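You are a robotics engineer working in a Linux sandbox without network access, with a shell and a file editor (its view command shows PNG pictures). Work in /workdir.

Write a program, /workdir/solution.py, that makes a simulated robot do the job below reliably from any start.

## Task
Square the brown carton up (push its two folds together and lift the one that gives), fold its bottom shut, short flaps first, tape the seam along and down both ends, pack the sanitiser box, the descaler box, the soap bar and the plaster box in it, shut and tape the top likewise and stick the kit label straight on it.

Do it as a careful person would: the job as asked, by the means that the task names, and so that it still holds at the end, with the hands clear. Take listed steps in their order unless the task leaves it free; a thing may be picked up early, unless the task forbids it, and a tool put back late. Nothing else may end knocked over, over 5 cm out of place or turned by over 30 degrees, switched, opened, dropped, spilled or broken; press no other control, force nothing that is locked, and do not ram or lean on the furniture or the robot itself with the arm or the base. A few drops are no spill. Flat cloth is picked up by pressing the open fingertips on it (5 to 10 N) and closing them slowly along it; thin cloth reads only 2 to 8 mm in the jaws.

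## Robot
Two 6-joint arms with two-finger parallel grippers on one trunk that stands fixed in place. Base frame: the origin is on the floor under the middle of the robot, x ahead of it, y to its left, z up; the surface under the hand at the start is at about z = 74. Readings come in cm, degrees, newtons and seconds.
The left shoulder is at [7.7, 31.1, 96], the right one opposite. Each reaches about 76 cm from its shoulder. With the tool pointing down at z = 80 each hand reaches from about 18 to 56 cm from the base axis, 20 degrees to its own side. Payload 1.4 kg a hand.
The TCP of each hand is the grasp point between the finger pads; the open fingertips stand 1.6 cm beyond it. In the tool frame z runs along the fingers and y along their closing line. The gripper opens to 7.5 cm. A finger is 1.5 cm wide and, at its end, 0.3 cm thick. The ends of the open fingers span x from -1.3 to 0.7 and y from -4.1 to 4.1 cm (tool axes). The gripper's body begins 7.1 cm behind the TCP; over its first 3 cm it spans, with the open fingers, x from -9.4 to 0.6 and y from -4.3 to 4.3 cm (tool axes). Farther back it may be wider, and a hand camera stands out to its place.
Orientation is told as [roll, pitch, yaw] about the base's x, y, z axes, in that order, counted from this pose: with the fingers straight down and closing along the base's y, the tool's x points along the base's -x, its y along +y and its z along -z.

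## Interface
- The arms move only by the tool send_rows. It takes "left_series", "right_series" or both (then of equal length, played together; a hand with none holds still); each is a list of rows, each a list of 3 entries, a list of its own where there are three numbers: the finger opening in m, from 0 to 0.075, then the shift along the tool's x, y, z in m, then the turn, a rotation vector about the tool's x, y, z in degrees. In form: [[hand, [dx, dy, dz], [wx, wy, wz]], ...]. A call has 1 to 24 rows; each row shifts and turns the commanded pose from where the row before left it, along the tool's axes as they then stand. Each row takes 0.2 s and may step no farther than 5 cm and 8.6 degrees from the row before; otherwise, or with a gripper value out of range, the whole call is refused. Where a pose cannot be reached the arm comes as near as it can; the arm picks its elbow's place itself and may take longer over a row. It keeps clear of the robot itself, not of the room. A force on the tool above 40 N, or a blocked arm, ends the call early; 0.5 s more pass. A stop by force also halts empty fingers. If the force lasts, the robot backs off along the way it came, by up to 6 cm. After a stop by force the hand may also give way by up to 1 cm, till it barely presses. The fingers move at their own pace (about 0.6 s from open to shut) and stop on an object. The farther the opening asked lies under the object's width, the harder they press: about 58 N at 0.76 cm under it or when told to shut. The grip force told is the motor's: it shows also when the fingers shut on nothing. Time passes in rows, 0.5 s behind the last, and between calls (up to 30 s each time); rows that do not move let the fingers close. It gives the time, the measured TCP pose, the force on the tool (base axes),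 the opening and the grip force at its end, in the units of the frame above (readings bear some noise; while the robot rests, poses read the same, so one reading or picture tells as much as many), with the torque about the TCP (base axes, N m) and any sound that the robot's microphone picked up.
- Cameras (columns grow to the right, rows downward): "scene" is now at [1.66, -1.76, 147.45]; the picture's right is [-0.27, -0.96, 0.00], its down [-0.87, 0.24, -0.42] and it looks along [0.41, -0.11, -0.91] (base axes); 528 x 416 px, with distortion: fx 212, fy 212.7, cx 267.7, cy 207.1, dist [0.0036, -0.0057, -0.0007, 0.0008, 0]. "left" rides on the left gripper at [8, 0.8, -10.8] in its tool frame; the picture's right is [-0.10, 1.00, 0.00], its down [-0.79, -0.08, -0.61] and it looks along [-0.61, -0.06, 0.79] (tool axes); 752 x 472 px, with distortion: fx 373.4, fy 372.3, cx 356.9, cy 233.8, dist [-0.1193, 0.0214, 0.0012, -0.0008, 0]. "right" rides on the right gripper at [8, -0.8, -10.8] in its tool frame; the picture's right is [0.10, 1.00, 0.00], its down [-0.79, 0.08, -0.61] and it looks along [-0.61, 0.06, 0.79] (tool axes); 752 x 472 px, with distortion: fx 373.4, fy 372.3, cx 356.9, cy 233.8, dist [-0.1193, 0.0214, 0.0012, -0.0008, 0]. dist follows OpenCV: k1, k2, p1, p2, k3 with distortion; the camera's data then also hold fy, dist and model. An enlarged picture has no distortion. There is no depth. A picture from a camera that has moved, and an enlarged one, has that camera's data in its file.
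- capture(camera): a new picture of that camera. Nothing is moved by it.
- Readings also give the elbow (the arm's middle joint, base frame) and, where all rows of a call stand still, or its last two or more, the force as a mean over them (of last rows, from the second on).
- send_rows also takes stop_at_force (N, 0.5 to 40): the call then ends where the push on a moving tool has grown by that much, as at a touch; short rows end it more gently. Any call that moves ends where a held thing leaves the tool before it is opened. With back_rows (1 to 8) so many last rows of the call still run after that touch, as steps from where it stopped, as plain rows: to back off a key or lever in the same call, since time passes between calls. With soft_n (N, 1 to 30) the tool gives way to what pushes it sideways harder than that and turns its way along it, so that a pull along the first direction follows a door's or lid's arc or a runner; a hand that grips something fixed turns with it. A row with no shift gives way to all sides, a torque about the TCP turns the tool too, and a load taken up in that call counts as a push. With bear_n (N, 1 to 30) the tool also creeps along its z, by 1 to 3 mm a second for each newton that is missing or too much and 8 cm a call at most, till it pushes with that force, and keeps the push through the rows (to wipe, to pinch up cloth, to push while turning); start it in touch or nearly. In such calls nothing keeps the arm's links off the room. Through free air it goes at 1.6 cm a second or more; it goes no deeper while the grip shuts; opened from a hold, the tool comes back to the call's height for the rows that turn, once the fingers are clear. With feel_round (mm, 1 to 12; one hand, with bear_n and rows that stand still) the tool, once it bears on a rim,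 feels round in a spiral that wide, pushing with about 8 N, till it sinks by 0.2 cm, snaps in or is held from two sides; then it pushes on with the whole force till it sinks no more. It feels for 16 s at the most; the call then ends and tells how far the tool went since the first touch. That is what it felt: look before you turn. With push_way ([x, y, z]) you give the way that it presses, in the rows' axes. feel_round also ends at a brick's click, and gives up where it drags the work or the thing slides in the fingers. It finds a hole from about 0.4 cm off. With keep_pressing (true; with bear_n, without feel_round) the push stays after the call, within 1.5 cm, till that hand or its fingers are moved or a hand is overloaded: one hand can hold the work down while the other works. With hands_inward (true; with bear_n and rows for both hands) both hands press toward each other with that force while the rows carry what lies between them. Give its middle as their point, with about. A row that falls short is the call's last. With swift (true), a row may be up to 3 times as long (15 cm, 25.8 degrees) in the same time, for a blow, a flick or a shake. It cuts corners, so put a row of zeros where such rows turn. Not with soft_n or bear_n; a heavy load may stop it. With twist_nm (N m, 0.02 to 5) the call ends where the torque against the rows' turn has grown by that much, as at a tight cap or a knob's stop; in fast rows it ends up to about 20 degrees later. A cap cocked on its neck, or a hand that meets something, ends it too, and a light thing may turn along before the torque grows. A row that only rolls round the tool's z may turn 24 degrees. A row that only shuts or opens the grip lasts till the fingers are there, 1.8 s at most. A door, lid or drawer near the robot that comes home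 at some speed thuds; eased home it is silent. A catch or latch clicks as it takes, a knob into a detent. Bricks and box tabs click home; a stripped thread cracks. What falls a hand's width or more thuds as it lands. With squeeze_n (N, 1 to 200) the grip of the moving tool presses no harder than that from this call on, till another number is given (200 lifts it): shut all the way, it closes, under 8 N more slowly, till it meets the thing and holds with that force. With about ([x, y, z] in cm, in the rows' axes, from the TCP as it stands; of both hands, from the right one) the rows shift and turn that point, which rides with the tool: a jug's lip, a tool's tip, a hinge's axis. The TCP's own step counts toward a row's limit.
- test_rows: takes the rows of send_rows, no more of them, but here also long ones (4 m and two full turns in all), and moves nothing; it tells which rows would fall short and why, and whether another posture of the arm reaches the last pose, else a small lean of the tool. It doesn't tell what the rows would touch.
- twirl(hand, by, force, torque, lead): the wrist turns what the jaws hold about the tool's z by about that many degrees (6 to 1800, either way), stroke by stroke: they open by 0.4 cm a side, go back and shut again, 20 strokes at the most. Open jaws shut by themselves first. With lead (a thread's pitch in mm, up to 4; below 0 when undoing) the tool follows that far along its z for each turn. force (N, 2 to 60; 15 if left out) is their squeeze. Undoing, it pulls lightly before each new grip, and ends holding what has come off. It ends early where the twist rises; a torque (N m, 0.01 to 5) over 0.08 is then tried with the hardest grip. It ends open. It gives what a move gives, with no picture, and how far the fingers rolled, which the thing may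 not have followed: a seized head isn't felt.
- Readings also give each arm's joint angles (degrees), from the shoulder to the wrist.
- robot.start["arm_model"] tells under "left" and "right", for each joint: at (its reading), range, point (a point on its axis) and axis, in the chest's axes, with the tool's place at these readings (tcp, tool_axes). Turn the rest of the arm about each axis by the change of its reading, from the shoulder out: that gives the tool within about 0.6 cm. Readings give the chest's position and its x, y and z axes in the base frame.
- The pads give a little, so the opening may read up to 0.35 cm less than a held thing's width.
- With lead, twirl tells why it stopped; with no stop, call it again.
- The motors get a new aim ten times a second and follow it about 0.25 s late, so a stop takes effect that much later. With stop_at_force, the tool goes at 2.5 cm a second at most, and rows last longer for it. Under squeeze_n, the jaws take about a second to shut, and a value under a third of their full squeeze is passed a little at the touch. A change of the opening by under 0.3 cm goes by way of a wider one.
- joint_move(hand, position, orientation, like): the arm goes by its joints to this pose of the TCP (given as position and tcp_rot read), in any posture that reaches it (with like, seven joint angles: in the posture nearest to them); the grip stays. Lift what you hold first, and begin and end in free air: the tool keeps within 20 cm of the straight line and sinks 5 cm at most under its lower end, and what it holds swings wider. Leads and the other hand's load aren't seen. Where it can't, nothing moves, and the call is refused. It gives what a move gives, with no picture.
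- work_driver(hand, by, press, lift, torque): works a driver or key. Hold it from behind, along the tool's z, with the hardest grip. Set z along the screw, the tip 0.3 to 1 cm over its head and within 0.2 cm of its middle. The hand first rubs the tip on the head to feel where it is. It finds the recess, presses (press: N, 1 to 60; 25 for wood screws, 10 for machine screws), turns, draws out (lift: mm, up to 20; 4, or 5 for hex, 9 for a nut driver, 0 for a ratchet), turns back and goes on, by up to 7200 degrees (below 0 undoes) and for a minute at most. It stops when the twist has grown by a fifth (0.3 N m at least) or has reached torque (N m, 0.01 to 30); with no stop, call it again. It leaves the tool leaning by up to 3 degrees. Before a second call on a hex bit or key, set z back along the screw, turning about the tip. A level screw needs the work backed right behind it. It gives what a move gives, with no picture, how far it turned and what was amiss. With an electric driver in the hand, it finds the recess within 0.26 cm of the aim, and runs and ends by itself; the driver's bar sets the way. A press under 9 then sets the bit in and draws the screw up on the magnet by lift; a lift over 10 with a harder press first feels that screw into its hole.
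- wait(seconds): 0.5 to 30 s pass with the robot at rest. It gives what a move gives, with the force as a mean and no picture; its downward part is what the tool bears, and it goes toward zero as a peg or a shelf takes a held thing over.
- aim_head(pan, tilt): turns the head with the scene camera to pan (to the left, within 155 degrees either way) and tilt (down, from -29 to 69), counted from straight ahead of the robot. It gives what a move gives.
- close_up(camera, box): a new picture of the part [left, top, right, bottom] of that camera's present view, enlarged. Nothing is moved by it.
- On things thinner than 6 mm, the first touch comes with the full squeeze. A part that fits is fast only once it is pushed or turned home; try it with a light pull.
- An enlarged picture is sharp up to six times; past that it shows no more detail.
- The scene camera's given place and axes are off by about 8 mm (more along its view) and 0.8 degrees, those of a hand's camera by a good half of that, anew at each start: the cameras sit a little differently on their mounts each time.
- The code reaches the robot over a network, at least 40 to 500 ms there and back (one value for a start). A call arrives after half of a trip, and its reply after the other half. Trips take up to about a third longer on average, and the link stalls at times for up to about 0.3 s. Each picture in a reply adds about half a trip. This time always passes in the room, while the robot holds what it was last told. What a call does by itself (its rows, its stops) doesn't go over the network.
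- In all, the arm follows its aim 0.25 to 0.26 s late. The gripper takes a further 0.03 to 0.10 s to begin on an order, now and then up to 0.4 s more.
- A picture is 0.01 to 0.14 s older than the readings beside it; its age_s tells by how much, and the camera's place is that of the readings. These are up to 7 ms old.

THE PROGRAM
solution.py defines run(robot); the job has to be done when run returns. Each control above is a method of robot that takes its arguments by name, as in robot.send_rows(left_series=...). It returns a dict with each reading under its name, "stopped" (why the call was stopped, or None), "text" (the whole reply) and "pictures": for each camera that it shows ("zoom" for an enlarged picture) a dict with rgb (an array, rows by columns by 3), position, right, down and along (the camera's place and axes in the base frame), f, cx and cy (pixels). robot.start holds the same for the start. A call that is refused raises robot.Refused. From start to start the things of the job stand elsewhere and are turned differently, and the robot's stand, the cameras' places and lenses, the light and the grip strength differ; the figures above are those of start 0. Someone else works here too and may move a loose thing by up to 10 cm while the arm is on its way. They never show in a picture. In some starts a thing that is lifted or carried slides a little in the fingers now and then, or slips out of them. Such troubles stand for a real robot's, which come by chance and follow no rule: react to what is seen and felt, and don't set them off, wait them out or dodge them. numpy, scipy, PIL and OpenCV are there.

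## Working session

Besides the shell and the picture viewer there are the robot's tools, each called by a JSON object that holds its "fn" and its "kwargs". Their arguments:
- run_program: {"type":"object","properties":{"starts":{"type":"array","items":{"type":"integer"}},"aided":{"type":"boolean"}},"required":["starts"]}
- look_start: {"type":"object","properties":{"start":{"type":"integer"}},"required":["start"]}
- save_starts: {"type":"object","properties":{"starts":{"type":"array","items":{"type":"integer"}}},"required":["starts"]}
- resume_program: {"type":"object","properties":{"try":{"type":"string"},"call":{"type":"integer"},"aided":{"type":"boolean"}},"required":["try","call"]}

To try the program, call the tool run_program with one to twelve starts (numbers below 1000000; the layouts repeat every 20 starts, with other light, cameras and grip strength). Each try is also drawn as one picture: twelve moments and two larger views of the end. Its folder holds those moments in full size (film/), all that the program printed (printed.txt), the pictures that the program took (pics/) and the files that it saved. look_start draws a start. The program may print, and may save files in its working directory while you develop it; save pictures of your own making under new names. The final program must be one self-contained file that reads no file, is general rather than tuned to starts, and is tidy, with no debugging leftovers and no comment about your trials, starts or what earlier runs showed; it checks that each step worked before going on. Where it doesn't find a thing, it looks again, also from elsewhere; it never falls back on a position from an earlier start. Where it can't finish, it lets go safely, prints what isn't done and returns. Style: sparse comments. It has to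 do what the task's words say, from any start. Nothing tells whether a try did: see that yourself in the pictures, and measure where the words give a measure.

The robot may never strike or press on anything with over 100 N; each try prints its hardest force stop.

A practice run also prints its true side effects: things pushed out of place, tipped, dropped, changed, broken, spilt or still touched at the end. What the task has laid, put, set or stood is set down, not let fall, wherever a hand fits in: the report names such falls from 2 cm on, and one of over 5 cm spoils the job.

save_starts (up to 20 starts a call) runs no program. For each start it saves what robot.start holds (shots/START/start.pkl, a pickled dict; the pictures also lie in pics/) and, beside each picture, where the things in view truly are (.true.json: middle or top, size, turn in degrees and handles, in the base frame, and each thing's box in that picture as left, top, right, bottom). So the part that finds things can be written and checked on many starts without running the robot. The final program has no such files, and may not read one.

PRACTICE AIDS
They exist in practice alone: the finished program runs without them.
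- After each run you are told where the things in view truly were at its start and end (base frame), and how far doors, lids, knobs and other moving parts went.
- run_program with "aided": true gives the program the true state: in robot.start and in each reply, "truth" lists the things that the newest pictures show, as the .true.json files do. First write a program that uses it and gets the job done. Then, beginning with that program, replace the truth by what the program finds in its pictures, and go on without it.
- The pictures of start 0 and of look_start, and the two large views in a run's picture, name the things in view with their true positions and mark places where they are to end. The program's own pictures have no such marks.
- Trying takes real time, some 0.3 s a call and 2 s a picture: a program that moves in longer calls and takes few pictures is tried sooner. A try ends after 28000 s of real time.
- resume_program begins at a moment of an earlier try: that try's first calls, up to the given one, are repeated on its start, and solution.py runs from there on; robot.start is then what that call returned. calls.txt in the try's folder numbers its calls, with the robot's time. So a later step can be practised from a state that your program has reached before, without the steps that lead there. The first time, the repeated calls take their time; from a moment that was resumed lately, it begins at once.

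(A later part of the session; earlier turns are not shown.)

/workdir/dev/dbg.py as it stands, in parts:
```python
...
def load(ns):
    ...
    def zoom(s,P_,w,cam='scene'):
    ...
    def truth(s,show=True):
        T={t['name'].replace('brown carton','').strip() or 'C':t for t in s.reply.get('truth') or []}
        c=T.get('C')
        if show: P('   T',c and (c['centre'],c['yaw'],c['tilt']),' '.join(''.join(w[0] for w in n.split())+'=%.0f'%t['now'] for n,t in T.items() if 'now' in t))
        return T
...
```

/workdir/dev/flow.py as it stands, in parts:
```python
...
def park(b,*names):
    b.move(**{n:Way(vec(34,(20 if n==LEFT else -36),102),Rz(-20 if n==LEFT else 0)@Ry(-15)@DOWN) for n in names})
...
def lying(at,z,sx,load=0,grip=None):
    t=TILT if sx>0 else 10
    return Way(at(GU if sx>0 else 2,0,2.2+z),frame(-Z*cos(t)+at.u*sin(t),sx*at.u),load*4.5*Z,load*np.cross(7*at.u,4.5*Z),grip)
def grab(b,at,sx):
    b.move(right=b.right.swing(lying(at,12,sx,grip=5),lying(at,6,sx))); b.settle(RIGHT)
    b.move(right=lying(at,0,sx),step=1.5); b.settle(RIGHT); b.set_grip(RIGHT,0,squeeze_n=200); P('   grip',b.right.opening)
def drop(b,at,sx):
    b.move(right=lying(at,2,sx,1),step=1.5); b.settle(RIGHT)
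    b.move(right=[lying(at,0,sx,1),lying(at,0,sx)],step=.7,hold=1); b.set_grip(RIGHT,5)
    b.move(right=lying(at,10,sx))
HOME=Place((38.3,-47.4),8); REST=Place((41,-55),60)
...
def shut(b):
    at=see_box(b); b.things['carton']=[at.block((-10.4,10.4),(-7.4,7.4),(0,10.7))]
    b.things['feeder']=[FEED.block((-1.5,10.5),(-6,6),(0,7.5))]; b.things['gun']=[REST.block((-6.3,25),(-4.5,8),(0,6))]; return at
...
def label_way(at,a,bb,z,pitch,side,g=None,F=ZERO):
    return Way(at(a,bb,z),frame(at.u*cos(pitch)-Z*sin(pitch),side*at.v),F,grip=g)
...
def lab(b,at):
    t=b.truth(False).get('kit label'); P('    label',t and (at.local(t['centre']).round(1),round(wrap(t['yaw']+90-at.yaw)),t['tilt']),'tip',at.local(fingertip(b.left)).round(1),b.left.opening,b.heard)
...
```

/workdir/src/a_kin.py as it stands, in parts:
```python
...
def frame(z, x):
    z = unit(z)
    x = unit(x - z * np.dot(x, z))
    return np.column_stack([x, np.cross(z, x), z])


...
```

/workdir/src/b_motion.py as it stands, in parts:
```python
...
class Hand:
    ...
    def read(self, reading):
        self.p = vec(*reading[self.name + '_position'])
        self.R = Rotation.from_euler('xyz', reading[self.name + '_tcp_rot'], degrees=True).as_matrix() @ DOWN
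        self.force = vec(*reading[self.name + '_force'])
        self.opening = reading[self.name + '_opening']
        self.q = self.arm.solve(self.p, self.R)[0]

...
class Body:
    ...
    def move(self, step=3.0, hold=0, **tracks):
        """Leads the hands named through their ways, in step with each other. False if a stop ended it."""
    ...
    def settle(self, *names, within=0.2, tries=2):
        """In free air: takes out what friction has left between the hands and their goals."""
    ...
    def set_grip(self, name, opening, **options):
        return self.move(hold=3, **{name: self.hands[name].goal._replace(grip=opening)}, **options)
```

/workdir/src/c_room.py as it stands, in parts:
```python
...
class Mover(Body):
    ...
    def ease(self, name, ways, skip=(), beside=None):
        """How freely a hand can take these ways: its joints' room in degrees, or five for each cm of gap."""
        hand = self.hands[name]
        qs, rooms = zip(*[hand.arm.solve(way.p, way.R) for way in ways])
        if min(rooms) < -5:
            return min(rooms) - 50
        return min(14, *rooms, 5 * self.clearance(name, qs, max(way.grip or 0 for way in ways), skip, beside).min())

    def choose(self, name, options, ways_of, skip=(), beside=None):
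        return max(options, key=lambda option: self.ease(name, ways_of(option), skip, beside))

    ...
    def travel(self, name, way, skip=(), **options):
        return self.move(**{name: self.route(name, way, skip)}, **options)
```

```bash
cd /workdir; cat src/a_kin.py src/b_motion.py src/c_room.py
```

```text
from collections import namedtuple

import cv2
import numpy as np
from scipy import ndimage, optimize
from scipy.spatial import distance
from scipy.spatial.transform import Rotation

LEFT, RIGHT = HANDS = ('left', 'right')
OTHER = {LEFT: RIGHT, RIGHT: LEFT}
X, Y, Z = np.eye(3)
ZERO = np.zeros(3)
DOWN = np.diag([-1.0, 1.0, -1.0])


class Trouble(Exception):
    """A step did not work."""


def vec(*values):
    return np.array(values, float)


def unit(v):
    return np.asarray(v, float) / np.linalg.norm(v)


def norm(v):
    return float(np.linalg.norm(v))


def wrap(angle, period=360.0):
    return (angle + period / 2) % period - period / 2


def sin(angle):
    return np.sin(np.radians(angle))


def cos(angle):
    return np.cos(np.radians(angle))


def bearing(v):
    return float(np.degrees(np.arctan2(v[1], v[0])))


def rot(rotvec):
    return cv2.Rodrigues(np.radians(np.asarray(rotvec, float)))[0]


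def rotvec(R):
    return Rotation.from_matrix(R).as_rotvec(degrees=True)


def Rx(angle):
    return rot(angle * X)


def Ry(angle):
    return rot(angle * Y)


def Rz(angle):
    return rot(angle * Z)


def frame(z, x):
    z = unit(z)
    x = unit(x - z * np.dot(x, z))
    return np.column_stack([x, np.cross(z, x), z])


# ---------------------------------------------------------------- arms

class Arm:
    """Kinematics and compliance of one arm (cm, degrees, newtons)."""

    LOW = vec(-148, -88, 2, -88, 2, -118)
    HIGH = vec(173, 118, 175, 88, 178, 118)
    UPPER, FORE, LINK, BEND = 26.4, 25.23, 7.4, 13.76
    TIP = vec(4.45, 0, 16.63)
    STIFFNESS = np.radians(vec(8000, 8000, 8000, 1000, 1000, 1000))
    FRICTION = vec(0.28, 0.48, 0.65, 0.77, 0.75, 0.76)
    LOAD_FRICTION = vec(0, 0.43, 0.2, 0.62, 0.85, 0) / 30
    MOST_LEAD = 9.6

    def __init__(self, name):
        self.side = 1 if name == RIGHT else -1
        self.base = vec(6, -30 * self.side, 96)

    def chain(self, q):
        """Shoulder, elbow, two wrist joints, TCP and the tool's axes."""
        out = vec(cos(q[0]), self.side * sin(q[0]), 0)
        points = [self.base + 2 * out]
        pitch = q[1] + q[2] + q[3]
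        for length, angle in (self.UPPER, q[1]), (self.FORE, q[1] + q[2] - self.BEND), (self.LINK, pitch):
            points.append(points[-1] + length * (out * sin(angle) + Z * cos(angle)))
        R = Rz(self.side * q[0]) @ Ry(pitch - 180) @ Rx(self.side * (90 - q[4])) @ Rz(-self.side * q[5]) @ DOWN
        return points + [points[-1] + R @ self.TIP], R

    def pose(self, q):
        points, R = self.chain(q)
        return points[-1], R

    def solve(self, p, R):
        """Joint angles for a pose and the room left to the limits (below 0: out of reach)."""
        wrist = p - R @ self.TIP - self.base
        azimuth = bearing(wrist)
        M = Rz(-azimuth) @ R @ DOWN
        pitch = (np.degrees(np.arctan2(M[0, 2], M[2, 2])) + 240) % 360 - 60
        lean = -np.degrees(np.arcsin(np.clip(M[1, 2], -1, 1)))
        roll = np.degrees(np.arctan2(M[1, 0], M[1, 1]))
        r = np.hypot(*wrist[:2]) - 2 - self.LINK * sin(pitch)
        h = wrist[2] - self.LINK * cos(pitch)
        span = np.hypot(r, h)
        a, b = self.UPPER, self.FORE
        elbow = np.degrees(np.arccos(np.clip((span ** 2 - a * a - b * b) / (2 * a * b), -1, 1)))
        shoulder = np.degrees(np.arctan2(r, h) - np.arctan2(b * sin(elbow), a + b * cos(elbow)))
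        elbow += self.BEND
        q = vec(self.side * azimuth, shoulder, elbow, pitch - shoulder - elbow, 90 - self.side * lean, -self.side * roll)
        return q, min((q - self.LOW).min(), (self.HIGH - q).min(), 4 * (a + b - span - 0.5))

    def jacobian(self, q):
        (_, *points), R = self.chain(q)
        out = vec(cos(q[0]), self.side * sin(q[0]), 0)
        across = np.cross(Z, out)
        pitch = q[1] + q[2] + q[3]
        lean = self.side * (out * cos(pitch) - Z * sin(pitch))
        axes = [self.side * Z, across, across, across, lean, self.side * R[:, 2]]
        pivots = [self.base, self.base + 2 * out, points[0], points[1], points[2], points[2]]
        return np.array([np.r_[np.cross(a, points[-1] - o), a] for a, o in zip(axes, pivots)]).T

    def deflection(self, q, load):
        """How far the joints' aims must lead for the tool to exert this force and torque."""
        return self.jacobian(q).T @ load / self.STIFFNESS

    def friction(self, q):
        return self.FRICTION + self.LOAD_FRICTION * abs(self.jacobian(q)[2])

    def load(self, q, deflection):
        return np.linalg.lstsq(self.jacobian(q).T, deflection * self.STIFFNESS, rcond=1e-4)[0]


Way = namedtuple('Way', 'p R force torque grip', defaults=(None, ZERO, ZERO, None))


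class Hand:
    """What one hand was last told: the pose it should have and the command that leads it there."""

    def __init__(self, name, reading):
        self.name = name
        self.arm = Arm(name)
        self.grip = float(np.clip(reading[name + '_opening'], 0, 7.5))
        self.read(reading)
        self.rest()

    def read(self, reading):
        self.p = vec(*reading[self.name + '_position'])
        self.R = Rotation.from_euler('xyz', reading[self.name + '_tcp_rot'], degrees=True).as_matrix() @ DOWN
        self.force = vec(*reading[self.name + '_force'])
        self.opening = reading[self.name + '_opening']
        self.q = self.arm.solve(self.p, self.R)[0]

    def rest(self):
        self.goal = Way(self.p, self.R, grip=self.grip)
        self.command = (self.p, self.R)
        self.lead = np.zeros(6)

    def swing(self, *ways):
        """Ways that lead through the given ones by even turns of the joints."""
        out, last = [], self.goal
        for way in ways:
            way = self.complete(way, last)
            a, b = (self.arm.solve(w.p, w.R)[0] for w in (last, way))
            count = 1 + int(abs(b - a).max() / 10)
            for k in range(1, count):
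                p, R = self.arm.pose(a + (b - a) * k / count)
                out.append(between(last, way, k / count)._replace(p=p, R=R))
            out.append(way)
            last = way
        return out

    def complete(self, way, before):
        return Way(np.asarray(way.p, float), before.R if way.R is None else way.R, np.asarray(way.force, float),
                   np.asarray(way.torque, float), before.grip if way.grip is None else way.grip)

    def commands(self, ways):
        """Commanded poses for these ways, with the joints' give and friction allowed for."""
        arm, lead, out = self.arm, self.lead, []
        last = arm.solve(self.goal.p, self.goal.R)[0]
        for way in ways:
            q, room = arm.solve(way.p, way.R)
            if room < (-2 if way is ways[-1] else -20):
                raise Trouble(f'the {self.name} hand cannot reach {way.p.round()}')
            friction = arm.friction(q)
            lead = np.clip(lead + 3 * (q - last), np.minimum(lead, -friction), np.maximum(lead, friction))
            give = lead + arm.deflection(q, np.r_[way.force, way.torque])
            aim = q + give * min(1, arm.MOST_LEAD / (norm(arm.pose(q + give)[0] - way.p) + 1e-6))
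            aim = np.clip(aim, arm.LOW + 0.5, arm.HIGH - 0.5)
            aim[2] = max(aim[2], arm.BEND + 8)
            out.append((way, arm.pose(aim), lead))
            last = q
        return out


def between(a, b, t):
    return Way(a.p + t * (b.p - a.p), a.R @ rot(t * rotvec(a.R.T @ b.R)), a.force + t * (b.force - a.force),
               a.torque + t * (b.torque - a.torque), b.grip)


class Body:
    """The robot with both hands."""

    def __init__(self, robot):
        self.robot = robot
        self.hands = {name: Hand(name, robot.start) for name in HANDS}
        self.left, self.right = self.hands[LEFT], self.hands[RIGHT]
        self.reply = robot.start

    def call(self, control, **arguments):
        self.reply = getattr(self.robot, control)(**arguments)
        for hand in self.hands.values():
            if hand.name + '_position' in self.reply:
                hand.read(self.reply)
        return self.reply

    def move(self, step=3.0, hold=0, **tracks):
        """Leads the hands named through their ways, in step with each other. False if a stop ended it."""
        options = {key: tracks.pop(key) for key in list(tracks) if key not in HANDS}
        tracks = {name: [ways] if isinstance(ways, Way) else list(ways) for name, ways in tracks.items()}
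        dense = {name: [] for name in tracks}
        last = {name: self.hands[name].goal for name in tracks}
        for i in range(max(map(len, tracks.values()))):
            goal = {name: self.hands[name].complete(ways[min(i, len(ways) - 1)], last[name])
                    for name, ways in tracks.items()}
            count = 1 + int(max(max(norm(goal[n].p - last[n].p), norm(rotvec(last[n].R.T @ goal[n].R)) / 2,
                                    norm(goal[n].force - last[n].force) / 2) for n in tracks) / step)
            for name in tracks:
                dense[name] += [between(last[name], goal[name], (k + 1) / count) for k in range(count)]
                self.hands[name].grip = goal[name].grip
            last = goal
        return self.play({name: self.hands[name].commands(ways + ways[-1:] * hold) for name, ways in dense.items()},
                         **options)

    def play(self, plans, **options):
        rows = {name: [] for name in plans}
        pose = {name: self.hands[name].command for name in plans}
        for entries in zip(*plans.values()):
            steps = {name: (entry[1][0] - pose[name][0], rotvec(pose[name][1].T @ entry[1][1]))
                     for name, entry in zip(plans, entries)}
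            parts = 1 + int(max(max(norm(shift) / 4.9, norm(turn) / 8.4) for shift, turn in steps.values()))
            for name, (way, _, lead) in zip(plans, entries):
                shift, turn = steps[name][0] / parts, steps[name][1] / parts
                for _ in range(parts):
                    p, R = pose[name]
                    pose[name] = (p + shift, R @ rot(turn))
                    rows[name].append(([way.grip / 100, (R.T @ shift / 100).tolist(), turn.tolist()],
                                       way, pose[name], lead))
        for first in range(0, len(rows[next(iter(plans))]), 24):
            batch = {name: entries[first:first + 24] for name, entries in rows.items()}
            reply = self.call('send_rows', **{name + '_series': [e[0] for e in entries]
                                              for name, entries in batch.items()}, **options)
            for name, entries in batch.items():
                hand = self.hands[name]
                _, hand.goal, hand.command, hand.lead = entries[-1]
            if reply['stopped']:
                for name in batch:
                    self.hands[name].rest()
                return False
        return True

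    def settle(self, *names, within=0.2, tries=2):
        """In free air: takes out what friction has left between the hands and their goals."""
        for _ in range(tries):
            off = [hand for hand in map(self.hands.get, names) if norm(hand.p - hand.goal.p) > within]
            if not off:
                break
            for hand in off:
                error = hand.arm.solve(hand.goal.p, hand.goal.R)[0] - hand.q
                hand.lead = np.clip(hand.lead + error, -2.5, 2.5)
            self.move(hold=1, **{hand.name: hand.goal._replace(grip=None) for hand in off})

    def set_grip(self, name, opening, **options):
        return self.move(hold=3, **{name: self.hands[name].goal._replace(grip=opening)}, **options)


# ---------------------------------------------------------------- room

TABLE = 74.0
Block = namedtuple('Block', 'centre R half')


class Place:
    """A frame on the table: u ahead along its yaw, v to the left of that."""

    def __init__(self, origin, yaw):
        self.o = vec(origin[0], origin[1], TABLE)
        self.yaw = float(yaw)
        self.R = Rz(yaw)
        self.u, self.v = self.R[:, 0], self.R[:, 1]

    def __call__(self, a, b, z=0.0):
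        return self.o + a * self.u + b * self.v + z * Z

    def local(self, p):
        return (np.asarray(p, float) - self.o) @ self.R

    def block(self, a, b, z):
        """The block that spans these three ranges."""
        low, high = np.array([a, b, z], float).T
        return Block(self(*(low + high) / 2), self.R, (high - low) / 2)


def gaps(balls, blocks):
    """How far each block is from the nearest ball (x, y, z, radius)."""
    centres, axes, halves = (np.array(part) for part in zip(*blocks))
    out = abs((balls[None, :, :3] - centres[:, None]) @ axes) - halves[:, None]
    return (np.linalg.norm(np.maximum(out, 0), axis=2) + np.minimum(out.max(axis=2), 0) - balls[:, 3]).min(axis=1)


class Mover(Body):
    """The robot among the things that it knows of."""

    FINGER = np.array([(x, r, z, r) for z, r, back in ((1.1, 0.35, -0.6), (-0.8, 0.45, -2.4), (-2.6, 0.7, -4.2),
                                                       (-4.4, 0.95, -6.2), (-6.2, 1.2, -9.8))
                       for x in np.linspace(0.6 - r, back + r, 2 + int(-back / 3))])
    PALM = np.array([(x, y, -8.2, 1.9) for x in (-8.3, -4.6, -1) for y in (-3, 0, 3)]
                    + [(-4.6, 0, -12.5, 3.3), (1, 0, -12.6, 0.9), (4.5, 0, -12.6, 0.9), (8.2, 0, -12.3, 2)])
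    DETOURS = [vec(*lift, 0, 0, 0) for lift in ((0, 0, 0), (0, -12, 0), (0, -25, 5), (-20, -12, 0), (-35, -25, 10),
                                                (0, -30, 25))]

    def __init__(self, robot):
        super().__init__(robot)
        self.things = {'table': [Block(vec(60, 0, TABLE - 20), np.eye(3), vec(60, 150, 20))],
                       'stand': [Block(vec(0, 0, 86), np.eye(3), vec(16, 60, 3.5)),
                                 Block(vec(0, 0, 120), np.eye(3), vec(4, 4, 40))]}
        self.loads = {name: np.zeros((0, 4)) for name in HANDS}

    def balls(self, name, q, grip):
        (_, elbow, bend, wrist, p), R = self.hands[name].arm.chain(q)
        finger = self.FINGER + vec(0, grip / 2, 0, 0)
        hand = np.vstack([finger, finger * vec(1, -1, 1, 1), self.PALM, self.loads[name]])
        hand[:, :3] = p + hand[:, :3] @ R.T
        motor = wrist + 4.5 * np.cross(unit(wrist - bend), Rz(self.hands[name].arm.side * q[0]) @ Y)
        arm = [np.r_[wrist, 4.5], np.r_[motor, 4], np.r_[bend, 5]]
        arm += [np.r_[bend + t * (elbow - bend), 4.2] for t in (0.25, 0.5, 0.75, 1)]
        return np.vstack([hand, arm])

    def clearance(self, name, qs, grip, skip=(), beside=None):
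        """The gaps from an arm in these postures to each block and to the other arm, where that stands or will."""
        balls = np.vstack([self.balls(name, q, grip) for q in qs])
        found = gaps(balls, [block for key, blocks in self.things.items() if key not in skip for block in blocks])
        if 'arm' in skip:
            return found
        other = self.hands[OTHER[name]]
        way = other.complete(beside or other.goal, other.goal)
        theirs = self.balls(other.name, other.arm.solve(way.p, way.R)[0], way.grip)
        return np.r_[found, (distance.cdist(balls[:, :3], theirs[:, :3]) - balls[:, 3:] - theirs[:, 3]).min() - 2]

    def ease(self, name, ways, skip=(), beside=None):
        """How freely a hand can take these ways: its joints' room in degrees, or five for each cm of gap."""
        hand = self.hands[name]
        qs, rooms = zip(*[hand.arm.solve(way.p, way.R) for way in ways])
        if min(rooms) < -5:
            return min(rooms) - 50
        return min(14, *rooms, 5 * self.clearance(name, qs, max(way.grip or 0 for way in ways), skip, beside).min())

    def choose(self, name, options, ways_of, skip=(), beside=None):
        return max(options, key=lambda option: self.ease(name, ways_of(option), skip, beside))

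    def route(self, name, way, skip=()):
        """Ways from where the hand is to this one, round whatever is between."""
        hand = self.hands[name]
        arm, way = hand.arm, hand.complete(way, hand.goal)
        first, last = (arm.solve(w.p, w.R)[0] for w in (hand.goal, way))
        grip = max(way.grip, hand.opening)
        wanted = np.minimum(3.5, self.clearance(name, [first, last], grip, skip)) - 0.3
        paths = [[first] + [np.clip(q + d, arm.LOW + 4, arm.HIGH - 4) for q, d in ((first, a), (last, b)) if d.any()]
                 + [last] for a in self.DETOURS for b in self.DETOURS]
        best = (-np.inf, None)
        for path in sorted(paths, key=lambda path: abs(np.diff(path, axis=0))[:, :3].sum()):
            qs = [q for a, b in zip(path, path[1:]) for q in np.linspace(a, b, 2 + int(abs(b - a).max() / 4))]
            best = max(best, ((self.clearance(name, qs, grip, skip) - wanted).min(), path), key=lambda pair: pair[0])
            if best[0] >= 0:
                break
        self.least = best[0]
        return hand.swing(*[Way(*arm.pose(q), way.force, way.torque, way.grip) for q in best[1][1:-1]], way)

    def travel(self, name, way, skip=(), **options):
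        return self.move(**{name: self.route(name, way, skip)}, **options)
```

```bash
cd /workdir; cat dev/dbg.py dev/runner.py solution.py tools/go.sh tools/dry.py tools/last.sh tools/film.py tools/sheet.py; nproc; free -g; ls runs | tail -3; ls runs/092_start2; du -sh runs
```

```text
# development only: logging wrapper round the program's classes
import json, glob, pickle, os, numpy as np
np.set_printoptions(precision=2,suppress=True,linewidth=190)
def load(ns):
    for f in sorted(glob.glob('/workdir/src/*.py')): exec(compile(open(f).read(),f,'exec'),ns)
    Body,rotvec=ns['Body'],ns['rotvec']
    log=open('log.txt','w'); rec=open('rec.jsonl','w')
    def P(*a): print(*a,file=log,flush=True)
    play=Body.play
    def play2(s,plans,**o):
        s.heard=[]; ok=play(s,plans,**o); r=s.reply
        for n,pl in plans.items():
            h=s.hands[n]; w=pl[-1][0]
            print(json.dumps({'h':n,'q':h.q.tolist(),'goal':h.arm.solve(w.p,w.R)[0].tolist(),'cmd':h.arm.solve(*pl[-1][1])[0].tolist(),'F':w.force.tolist(),'ok':ok}),file=rec,flush=True)
            if ns.get('VERBOSE',True) or not ok or 'snap' in ' '.join(s.heard): P(n[0].upper(),r['clock'],w.p.round(1),'err',(h.p-w.p).round(1),rotvec(h.R@w.R.T).round(),'F',h.force.round(),'o',h.opening,(r['stopped'] or '')[:260],' '.join(s.heard))
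        return ok
    Body.play=play2
    def zoom(s,P_,w,cam='scene'):
        if os.getcwd()=='/tmp/dry': return
        p=s.robot.start['pictures'].get(cam) if cam=='scene' and not hasattr(s,'view') else None
        p=p or getattr(s,'view',None) if cam=='scene' else s.robot.capture(camera=cam)['pictures'][cam]
        if p is None: p=s.view=s.robot.capture(camera=cam)['pictures'][cam]
        d=np.array(P_)-p['position']; z=d@p['along']
        u,v=p['cx']+p['f']*(d@p['right'])/z, p['cy']+p['f']*(d@p['down'])/z
        H,W=p['rgb'].shape[:2]; hh=w*H/W
        u=min(max(u,w),W-w); v=min(max(v,hh),H-hh)
        return s.call('close_up',camera=cam,box=[int(u-w),int(v-hh),int(u+w),int(v+hh)])
    def truth(s,show=True):
        T={t['name'].replace('brown carton','').strip() or 'C':t for t in s.reply.get('truth') or []}
        c=T.get('C')
        if show: P('   T',c and (c['centre'],c['yaw'],c['tilt']),' '.join(''.join(w[0] for w in n.split())+'=%.0f'%t['now'] for n,t in T.items() if 'now' in t))
        return T
    states={}
    call=Body.call
    def call2(s,c,**k):
        r=call(s,c,**k); s.heard=getattr(s,'heard',[])+[l[7:] for l in r.get('text','').split('\n') if l.startswith('heard')]; [P('   !',l[:200]) for l in r.get('text','').split('\n') if l and c=='send_rows' and 'joints allow' not in l and 'stops so far' not in l and 'stopped in' not in l and not l.startswith(('heard','clock','left_','right_','chest','head'))]; s.clock=r.get('clock',getattr(s,'clock',0)); s.full=r if 'clock' in r else getattr(s,'full',r); return r
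    Body.call=call2
    def mark(s,name,**extra):
        key=(s.clock,tuple(s.left.p),tuple(s.right.p))
        states[key]=({n:(tuple(h.goal),h.command,h.lead,h.grip) for n,h in s.hands.items()},extra)
        pickle.dump(states,open('states.pkl','wb')); pickle.dump({k:v for k,v in s.full.items() if k!='pictures'}|{'pictures':s.robot.start['pictures']},open(name+'.pkl','wb')); P('MARK',name,s.clock)
    init=Body.__init__
    def init2(s,robot):
        init(s,robot); r=robot.start; s.extra={}
        if r['clock']>0:
            for f in sorted(glob.glob('/workdir/runs/*/states.pkl'),key=os.path.getmtime,reverse=True):
                for key,(st,extra) in pickle.load(open(f,'rb')).items():
                    if abs(key[0]-r['clock'])<3 and np.allclose(key[1]+key[2],r['left_position']+r['right_position'],atol=.4):
                        for n,(g,c,l,gr) in st.items():
                            h=s.hands[n]; h.goal,h.command,h.lead,h.grip=ns['Way'](*g),c,l,gr
                        s.extra=extra; P('resumed',f); return
            P('NO STATE FOUND')
    Body.__init__=init2; Body.mark=mark
    ns['tip']=ns.get('tip') or (lambda p,R,F=np.zeros(3),g=None,off=np.zeros(3): ns['Way'](np.array(p,float)-R@(1.4*ns['Z']+off),R,np.array(F,float),np.cross(R@(1.4*ns['Z']+off),F),g))
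    M=ns['Mover']; route=M.route
    def route2(s,n,way,skip=()):
        r=route(s,n,way,skip)
        if s.least<0: P('   route',n,way.p.round(),'gap',round(s.least,1),[w.p.round().tolist() for w in r[::3]] if s.least<-1 else '')
        return r
    M.route=route2
    Body.zoom=zoom; Body.truth=truth; ns['P']=P
def pose(T,th=None):
    "tube centre and axes [S,A,U] fitted to the parts in view"
    if os.environ.get('BOX'):
        from scipy.spatial.transform import Rotation
        x,y,z,yaw,end=map(float,os.environ['BOX'].split(','))
        return np.array([x,y,z]),Rotation.from_euler('xz',[90*end,yaw],degrees=True).as_matrix()
    L={'front bottom flap':(0,-5.05,-7.17),'back bottom flap':(0,-5.05,7.17),'left bottom flap':(-10.17,-4.7,0),'right bottom flap':(10.17,-4.7,0)}
    L.update({k.replace('bottom','top'):(v[0],-v[1],v[2]) for k,v in list(L.items())})
    a=[v for k,v in L.items() if k in T]; w=[T[k]['pivot'] for k in L if k in T]
    for k,v in {'C':(0,0,-7.17),'back wall':(0,0,7.17),'left wall':(-10.17,0,0),'right wall':(10.17,0,0)}.items():
        if k in T: a.append(v); w.append(T[k]['centre'])
    a,w=np.array(a,float),np.array(w,float)
    from scipy.spatial.transform import Rotation
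    R=Rotation.align_vectors(w-w.mean(0),a-a.mean(0))[0].as_matrix()
    return w.mean(0)-R@a.mean(0),R
import sys,os
sys.path.insert(0,'/workdir/dev')
import dbg; dbg.load(globals())
exec(open('/workdir/dev/flow.py').read())
STAGES='@STAGES@'.split()
def run(robot):
    global VERBOSE
    b=Mover(robot)
    for name in STAGES:
        VERBOSE=False; P("==",name)
        try: globals()[name](b)
        except Trouble as t:
            P("TROUBLE",t)
            if os.getcwd()=="/tmp/dry": print("TROUBLE",name,t)
            return
        b.mark(name,**b.extra)
import sys,os
sys.path.insert(0,'/workdir/dev')
import dbg; dbg.load(globals())
exec(open('/workdir/dev/flow.py').read())
STAGES='label2'.split()
def run(robot):
    global VERBOSE
    b=Mover(robot)
    for name in STAGES:
        VERBOSE=False; P("==",name)
        try: globals()[name](b)
        except Trouble as t:
            P("TROUBLE",t)
            if os.getcwd()=="/tmp/dry": print("TROUBLE",name,t)
            return
        b.mark(name,**b.extra)
#!/bin/bash
# go.sh "stages": write solution.py for these stages
sed "s/@STAGES@/$1/" /workdir/dev/runner.py > /workdir/solution.py
import sys,pickle,runpy,os,json,numpy as np
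sys.path.insert(0,'/workdir/dev')
from kin import *
class Mock:
    Refused=RuntimeError
    def __init__(s,st):
        s.start=st; s.r=dict(st); s.c={h:(V(*st[h+'_position']),ori(*st[h+'_tcp_rot'])) for h in('left','right')}
    def send_rows(s,left_series=None,right_series=None,**kw):
        s.r=dict(s.r)
        for h,rows in(('left',left_series),('right',right_series)):
            if not rows: continue
            p,R=s.c[h]
            for g,d,w in rows:
                assert np.linalg.norm(d)<=.05 and np.linalg.norm(w)<=8.6 and 0<=g<=.075,(g,d,w)
                p=p+R@np.array(d)*100; R=R@rotv(w)
            s.c[h]=(p,R); s.r[h+'_position']=p.tolist(); s.r[h+'_tcp_rot']=rpy(R).tolist(); s.r[h+'_opening']=g*100
        s.r['stopped']=None
        return s.r
    def __getattr__(s,n): return lambda **k: s.r
a=sys.argv[1]
st=pickle.load(open(f'/workdir/shots/{a}/start.pkl' if a.isdigit() else a,'rb'))
if a.isdigit(): st['truth']=json.load(open(f'/workdir/shots/{a}/pics/000_scene.true.json'))['things']
for t in st['truth']:
    if a.isdigit() and 'back bottom' in t['name']: t['now']=-22
os.makedirs('/tmp/dry',exist_ok=True); os.chdir('/tmp/dry')
runpy.run_path('/workdir/solution.py')['run'](Mock(st)); print('dry ok')
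#!/bin/bash
# last.sh cols width pattern : print the log and make a sheet of the newest run
rm -f /workdir/view/a.png
d=$(ls -d /workdir/runs/*|sort -V|tail -1); echo $d; cat $d/log.txt | sed -E "s/ (${HIDE:-xx})=-?[0-9]+//g; s/ +$//" | cut -c1-${W:-150} | tail -n ${N:-60}
python3 /workdir/tools/sheet.py a ${1:-4} ${2:-400} $(ls $d/pics/*.png 2>/dev/null | tail -n +${S:-1} | grep -E "${3:-.}") 2>/dev/null
grep MARK $d/log.txt | while read a n t; do echo "$n call $(awk -v t=$t '$2<=t+0.06 && $4!="close_up" && $4!="capture"{n=$1}END{print n}' $d/calls.txt)"; done
import sys,glob
from PIL import Image
d=sorted(glob.glob('/workdir/runs/*'))[-1] if len(sys.argv)<4 else sys.argv[3]
fs=sorted(glob.glob(d+'/film/*.png')); ks=[int(k) for k in sys.argv[1].split(',')]
box=eval(sys.argv[2]) if len(sys.argv)>2 else (.38,.15,.78,.76)
w=1400//min(len(ks),4); ims=[]
for k in ks:
    im=Image.open(fs[k]); W,H=im.size; c=im.crop((int(W*box[0]),int(H*box[1]),int(W*box[2]),int(H*box[3]))); ims.append(c.resize((w,w*c.size[1]//c.size[0]),Image.LANCZOS)); print(fs[k][-12:],end=' ')
h=ims[0].size[1]; out=Image.new('RGB',(w*min(len(ks),4),h*((len(ks)+3)//4)))
for i,im in enumerate(ims): out.paste(im,(w*(i%4),h*(i//4)))
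out.save('/workdir/view/a.png')
import cv2,glob,numpy as np,sys,os
# sheet.py out cols width files...
out,cols,w=sys.argv[1],int(sys.argv[2]),int(sys.argv[3]); I=[]
for f in sys.argv[4:]:
    im=cv2.imread(f); k=w/im.shape[1]; im=cv2.resize(im,None,fx=k,fy=k,interpolation=cv2.INTER_AREA if k<1 else cv2.INTER_CUBIC)
    cv2.putText(im,os.path.basename(f)[:-4],(4,16),0,.55,(0,255,255),1,cv2.LINE_AA); I.append(im)
h=max(i.shape[0] for i in I); S=np.zeros((h*((len(I)+cols-1)//cols),w*cols,3),np.uint8)
for n,i in enumerate(I): S[n//cols*h:n//cols*h+i.shape[0],n%cols*w:n%cols*w+i.shape[1]]=i[:,:w]
cv2.imwrite('/workdir/view/'+out+'.png',S)
2
               total        used        free      shared  buff/cache   available
Mem:               3           0           3           0           0           3
Swap:              0           0           0
090_start2
091_start2
092_start2
calls.txt
film
film.png
label2.pkl
log.txt
pics
printed.txt
rec.jsonl
solution.py
states.pkl
495M	runs
```

```bash
cd /workdir; cat >> dev/flow.py <<'EOF'
def label3(b,top=10.6,row=-3.6):
    at=shut(b); s=b.extra['side']; L=lambda a,z,p=28,g=None,F=ZERO: tip(at(a,row,top+z),label_way(at,0,0,0,p,s).R,F,g)
    A=lambda th,p=28: L(4.5-7.7*cos(th),7.7*sin(th),p)
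    b.move(left=A(35)._replace(p=A(35).p+1.5*Z),step=1.5); b.settle(LEFT); lab(b,at)
    for th in 35,25,15,7: b.move(left=A(th),step=.5,hold=1); lab(b,at)
    b.zoom(at(0,0,top),30)
    T=lambda R,a,bb,z,f=0: tip(at(a,row+bb,top+z),R,-f*Z,0)
    R=b.choose(RIGHT,[frame(k*at.v+j*at.u-Z,x) for k in (.3,.6,1) for j in (-.3,0,.3) for x in (-at.u,at.u,-at.v)],lambda R:[T(R,a,0,z) for a in (3,0) for z in (0,4)],skip=('carton',)); P(R.round(1),b.ease(RIGHT,[T(R,0,0,0)],('carton',)))
    b.travel(RIGHT,T(R,2.5,0,4)); b.settle(RIGHT); b.move(right=[T(R,2.5,0,0),T(R,2.5,0,0,5)],step=1,hold=2); lab(b,at); b.zoom(at(0,0,top),30)
    b.move(right=[T(R,2.5,0,1.5),T(R,0,0,1.5),T(R,0,0,0),T(R,0,0,0,6)],step=1,hold=2); lab(b,at)
    b.set_grip(LEFT,.8); lab(b,at); b.move(left=L(-6,1.2),step=.5,hold=1); lab(b,at); b.move(left=L(-12,5),step=1); lab(b,at); b.zoom(at(0,0,top),30)
    b.travel(LEFT,Way(vec(25,45,100),DOWN))
    for a,bb in (-2,0),(-3.7,2),(-3.7,-2),(0,-2),(3.7,-2),(3.7,2),(0,2):
        g=b.right.goal; b.move(right=[Way(g.p),Way(g.p+1.5*Z),T(R,a,bb,1.5),T(R,a,bb,0),T(R,a,bb,0,5)],step=1.5,hold=1)
    g=b.right.goal; b.move(right=[Way(g.p),Way(g.p+5*Z)],step=1.5); b.travel(RIGHT,Way(vec(25,-48,100),DOWN)); lab(b,at); b.zoom(at(0,0,top),30); P(b.truth(False)['kit label'])
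def gun_home(b):
    shut(b); grab(b,REST,-1); b.move(right=lying(REST,3,-1,1),step=1.5); b.move(right=lying(HOME,3,-1,1),step=2); drop(b,HOME,-1); park(b,RIGHT)
EOF
tools/go.sh "label3 gun_home"; python3 tools/dry.py runs/092_start2/label2.pkl; cat /tmp/dry/log.txt | cut -c1-150 | grep -v label
```

```text
dry ok
resumed /workdir/runs/092_start2/states.pkl
   T ([40.3, -23.0, 79.2], 162.0, 90) rtf=90 ftf=90 btf=90 rw=88 ltf=90 bw=92 lw=88
   box [ 42.3 -16.1  79.2] -17 tilt 0
[[-0.9  0.3 -0.2]
 [ 0.2  0.9  0.3]
 [ 0.3  0.3 -0.9]] 2.6368511151927465
== gun_home
   T ([40.3, -23.0, 79.2], 162.0, 90) rtf=90 ftf=90 btf=90 rw=88 ltf=90 bw=92 lw=88
   box [ 42.3 -16.1  79.2] -17 tilt 0
   grip 0.0
MARK gun_home 1142.8
```

{"fn": "resume_program", "kwargs": {"try": "092_start2", "call": 566, "aided": true}}

```text
start 2: the program ran to its end; ended at 1231 s after 47 calls; force stops 0; side effects: none; picture: runs/093_start2/film.png
truly, at the start (base frame, cm): brown carton middle [46.9, -7.4, 74.2], turned -81.0 degrees; sanitiser box middle [36.3, 16.4, 76.6], turned 75.0 degrees; brown carton inside top [42.5, -8.2, 81.3], turned -81.0 degrees; descaler box middle [38.9, 28.1, 76.3], turned 80.0 degrees; soap bar middle [44.5, 14.5, 76.1], turned 75.0 degrees; plaster box middle [47.1, 26.3, 76.2], turned 80.0 degrees; kit label middle [57.5, 16.2, 81.5], turned -77.0 degrees; brown carton left bottom flap middle [38.2, -5.8, 74.8], turned to 0.0 degrees (shut 90.0, open 0.0); brown carton front bottom flap middle [38.4, -8.9, 74.2], turned to 0.0 degrees (shut 90.0, open 0.0); brown carton left wall middle [46.4, -4.5, 74.8], turned to 2.0 degrees (shut 90.0, open 0.0); brown carton back bottom flap middle [40.7, -22.7, 75.1], turned to 0.0 degrees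 (shut 90.0, open 0.0); brown carton back wall middle [49.2, -21.2, 75.1], turned to 178.0 degrees (shut 90.0, open 0.0); brown carton left top flap middle [54.5, -3.1, 74.8], turned to 0.0 degrees (shut 90.0, open 0.0); stores board middle [41.7, 21.3, 74.4], turned 77.0 degrees; brown carton front top flap middle [55.4, -6.0, 74.2], turned to 0.0 degrees (shut 90.0, open 0.0); brown carton back top flap middle [57.7, -19.8, 75.1], turned to 0.0 degrees (shut 90.0, open 0.0)
truly, at the end (base frame, cm): brown carton middle [40.3, -22.9, 79.2], turned 162.0 degrees; kit label middle [41.2, -19.1, 84.5], turned -106.0 degrees; brown carton front top flap middle [41.4, -19.5, 84.3], turned to 90.3 degrees (shut 90.0, open 0.0); brown carton right top flap middle [36.0, -13.9, 83.9], turned to 90.0 degrees (shut 90.0, open 0.0); brown carton left top flap middle [48.5, -18.2, 83.9], turned to 90.0 degrees (shut 90.0, open 0.0); red tape gun middle [47.4, -44.4, 76.9], turned 8.0 degrees; brown carton back top flap middle [43.2, -12.5, 84.3], turned to 90.0 degrees (shut 90.0, open 0.0); brown carton right wall middle [32.6, -12.9, 79.2], turned to 88.3 degrees (shut 90.0, open 0.0); brown carton left wall middle [52.0, -19.1, 79.2], turned to 88.3 degrees (shut 90.0, open 0.0); brown carton back wall middle [44.3, -9.1, 79.2], turned to 91.7 degrees (shut 90.0, open 0.0); stores board middle [41.7, 21.3, 74.4], turned 77.0 degrees
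truly, parts that move: brown carton left bottom flap turns from 90 (shut) to 0 (open) degrees: 0 at the start, 0 to 0 on the way, 0 at the end; brown carton front bottom flap turns from 90 (shut) to 0 (open) degrees: 0 at the start, 0 to 0 on the way, 0 at the end; brown carton left wall turns from 90 (shut) to 0 (open) degrees: 2 at the start, 2 to 88.3 on the way, 88.3 at the end; brown carton back bottom flap turns from 90 (shut) to 0 (open) degrees: 0 at the start, 0 to 0 on the way, 0 at the end; brown carton back wall turns from 90 (shut) to 0 (open) degrees: 178 at the start, 91.7 to 178 on the way, 91.7 at the end; brown carton left top flap turns from 90 (shut) to 0 (open) degrees: 0 at the start, 0 to 90 on the way, 90 at the end; brown carton front top flap turns from 90 (shut) to 0 (open) degrees: 0 at the start, 0 to 90.3 on the way, 90.3 at the end; brown carton back top flap turns from 90 (shut) to 0 (open) degrees: 0 at the start, 0 to 90.3 on the way, 90 at the end
```

```bash
cd /workdir; HIDE="bw|.bf|rw|lw|.tf" tools/last.sh 3 460
```

```text
/workdir/runs/093_start2
resumed /workdir/runs/092_start2/states.pkl
== label3
   T ([40.3, -23.0, 79.2], 162.0, 90)
   box [ 42.3 -16.   79.2] -17 tilt 0
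    label (array([ 0.5, -3.9, 13.9]), 0, 35) tip [-1.9 -3.6 16.1] 0.03 []
    label (array([ 0.6, -3.7, 12.7]), 0, 30) tip [-2.1 -3.5 14.6] 0.03 []
    label (array([ 0.4, -3.6, 12.2]), 0, 22) tip [-2.7 -3.6 13.6] 0.03 []
    label (array([ 0.2, -3.4, 11.6]), 0, 12) tip [-3.2 -3.5 12.4] 0.03 []
    label (array([ 0.1, -3.4, 11.2]), 0, 2) tip [-3.3 -3.5 11.6] 0.03 []
[[-0.9  0.3 -0.2]
 [ 0.2  0.9  0.3]
 [ 0.3  0.3 -0.9]] 2.6368511151927043
    label (array([ 0. , -3.3, 11.2]), 1, 1) tip [-3.3 -3.4 11.6] 0.03 []
    label (array([ 0. , -3.3, 11.2]), 1, 1) tip [-3.3 -3.4 11.6] 0.03 []
    label (array([-0.1, -3.3, 11. ]), 1, 0) tip [-3.3 -3.4 11.5] 0.81 []
    label (array([-0.2, -3.3, 10.6]), 1, 0) tip [-6.  -3.7 11.6] 0.81 []
    label (array([-0.2, -3.3, 10.6]), 1, 0) tip [-12.1  -3.5  15.4] 0.81 []
    label (array([-0.2, -3.2, 10.5]), 1, 0) tip [-34.3  53.   24.5] 0.81 []
{'name': 'kit label', 'centre': [41.2, -19.1, 84.5], 'size': [6.0, 9.0, 0.0], 'yaw': -106.0, 'tilt': 0, 'foot_top_z': [84.4, 84.5]}
MARK label3 1205.6
== gun_home
   T ([40.3, -22.9, 79.2], 162.0, 90)
   box [ 42.3 -16.   79.2] -17 tilt 0
   grip 2.17
MARK gun_home 1230.9
label3 call 596
gun_home call 613
```

View /workdir/view/a.png

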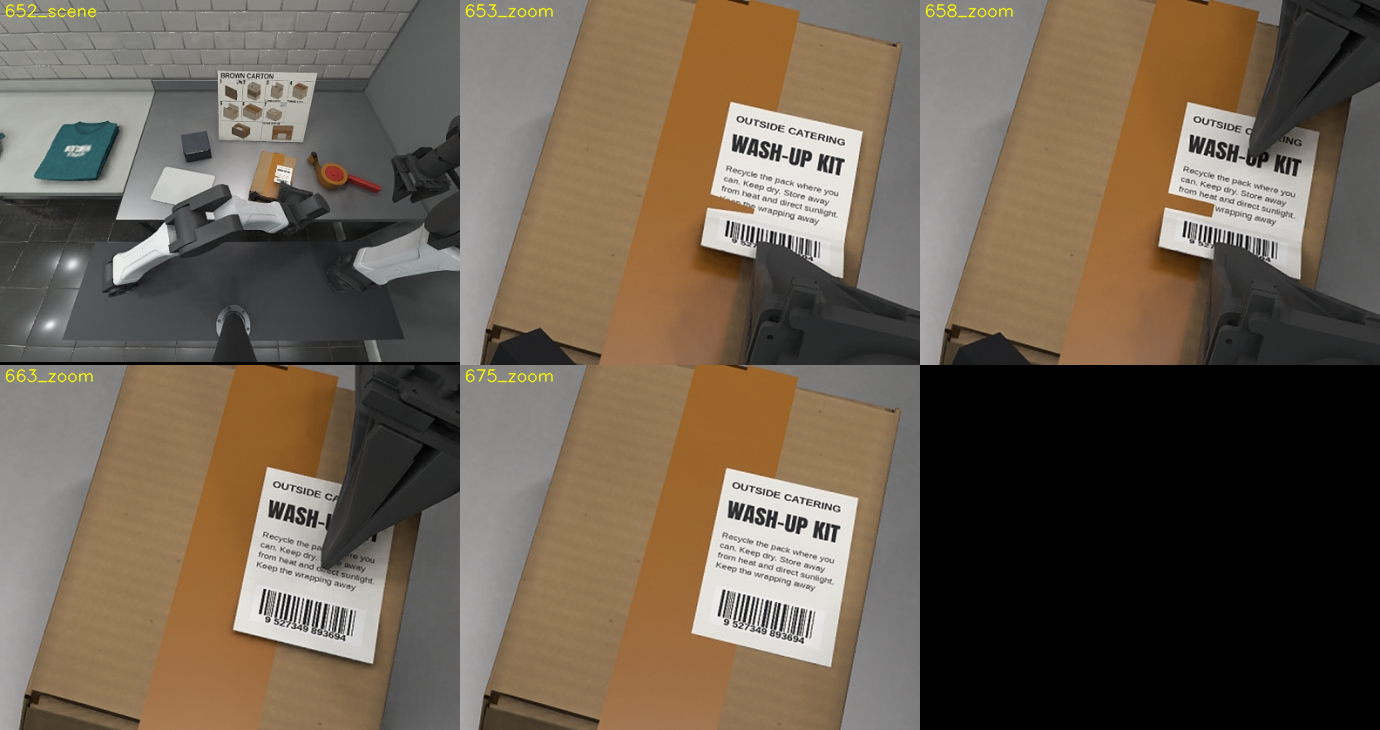

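```bash
cd /workdir
python3 - <<'EOF'
import cv2,numpy as np,json
I=[cv2.resize(cv2.imread(f'/workdir/shots/{k}/pics/000_scene.png')[0:270,100:460],(300,225),interpolation=cv2.INTER_AREA) for k in range(20)]
cv2.imwrite('/workdir/view/a.png',np.vstack([np.hstack(I[r*5:r*5+5]) for r in range(4)]))
print(cv2.imread('/workdir/runs/093_start2/pics/675_zoom.png').shape); print(open('/workdir/runs/093_start2/pics/675_zoom.json').read()); print(open('/workdir/runs/093_start2/pics/652_scene.json').read())
import pickle
s=pickle.load(open('/workdir/shots/0/start.pkl','rb')); print(s.keys(), s['pictures']['scene'].keys())
EOF
```

```text
(419, 528, 3)
{"position": [2.63, -0.04, 148.09], "right": [-0.0053, -1.0, 0.0], "down": [-0.8629, 0.0046, -0.5053], "along": [0.5053, -0.0027, -0.863], "f": 1918.1, "cx": -132.0, "cy": 271.0, "age_s": 0.037}
{"position": [2.64, -0.04, 148.09], "right": [-0.0053, -1.0, 0.0], "down": [-0.863, 0.0046, -0.5053], "along": [0.5053, -0.0027, -0.863], "f": 219.3, "cx": 267.7, "cy": 207.1, "fy": 220.1, "dist": [0.0036, -0.0057, -0.0007, 0.0008, 0], "model": "radial", "age_s": 0.033}
dict_keys(['stopped', 'text', 'clock', 'left_position', 'left_tcp_rot', 'left_force', 'left_torque', 'left_opening', 'left_gripper_force', 'left_joint angles', 'left_elbow', 'right_position', 'right_tcp_rot', 'right_force', 'right_torque', 'right_opening', 'right_gripper_force', 'right_joint angles', 'right_elbow', 'chest position', 'chest axes', 'head pan, tilt', 'pictures', 'arm_model']) dict_keys(['position', 'right', 'down', 'along', 'f', 'cx', 'cy', 'fy', 'dist', 'model', 'age_s', 'rgb'])
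```

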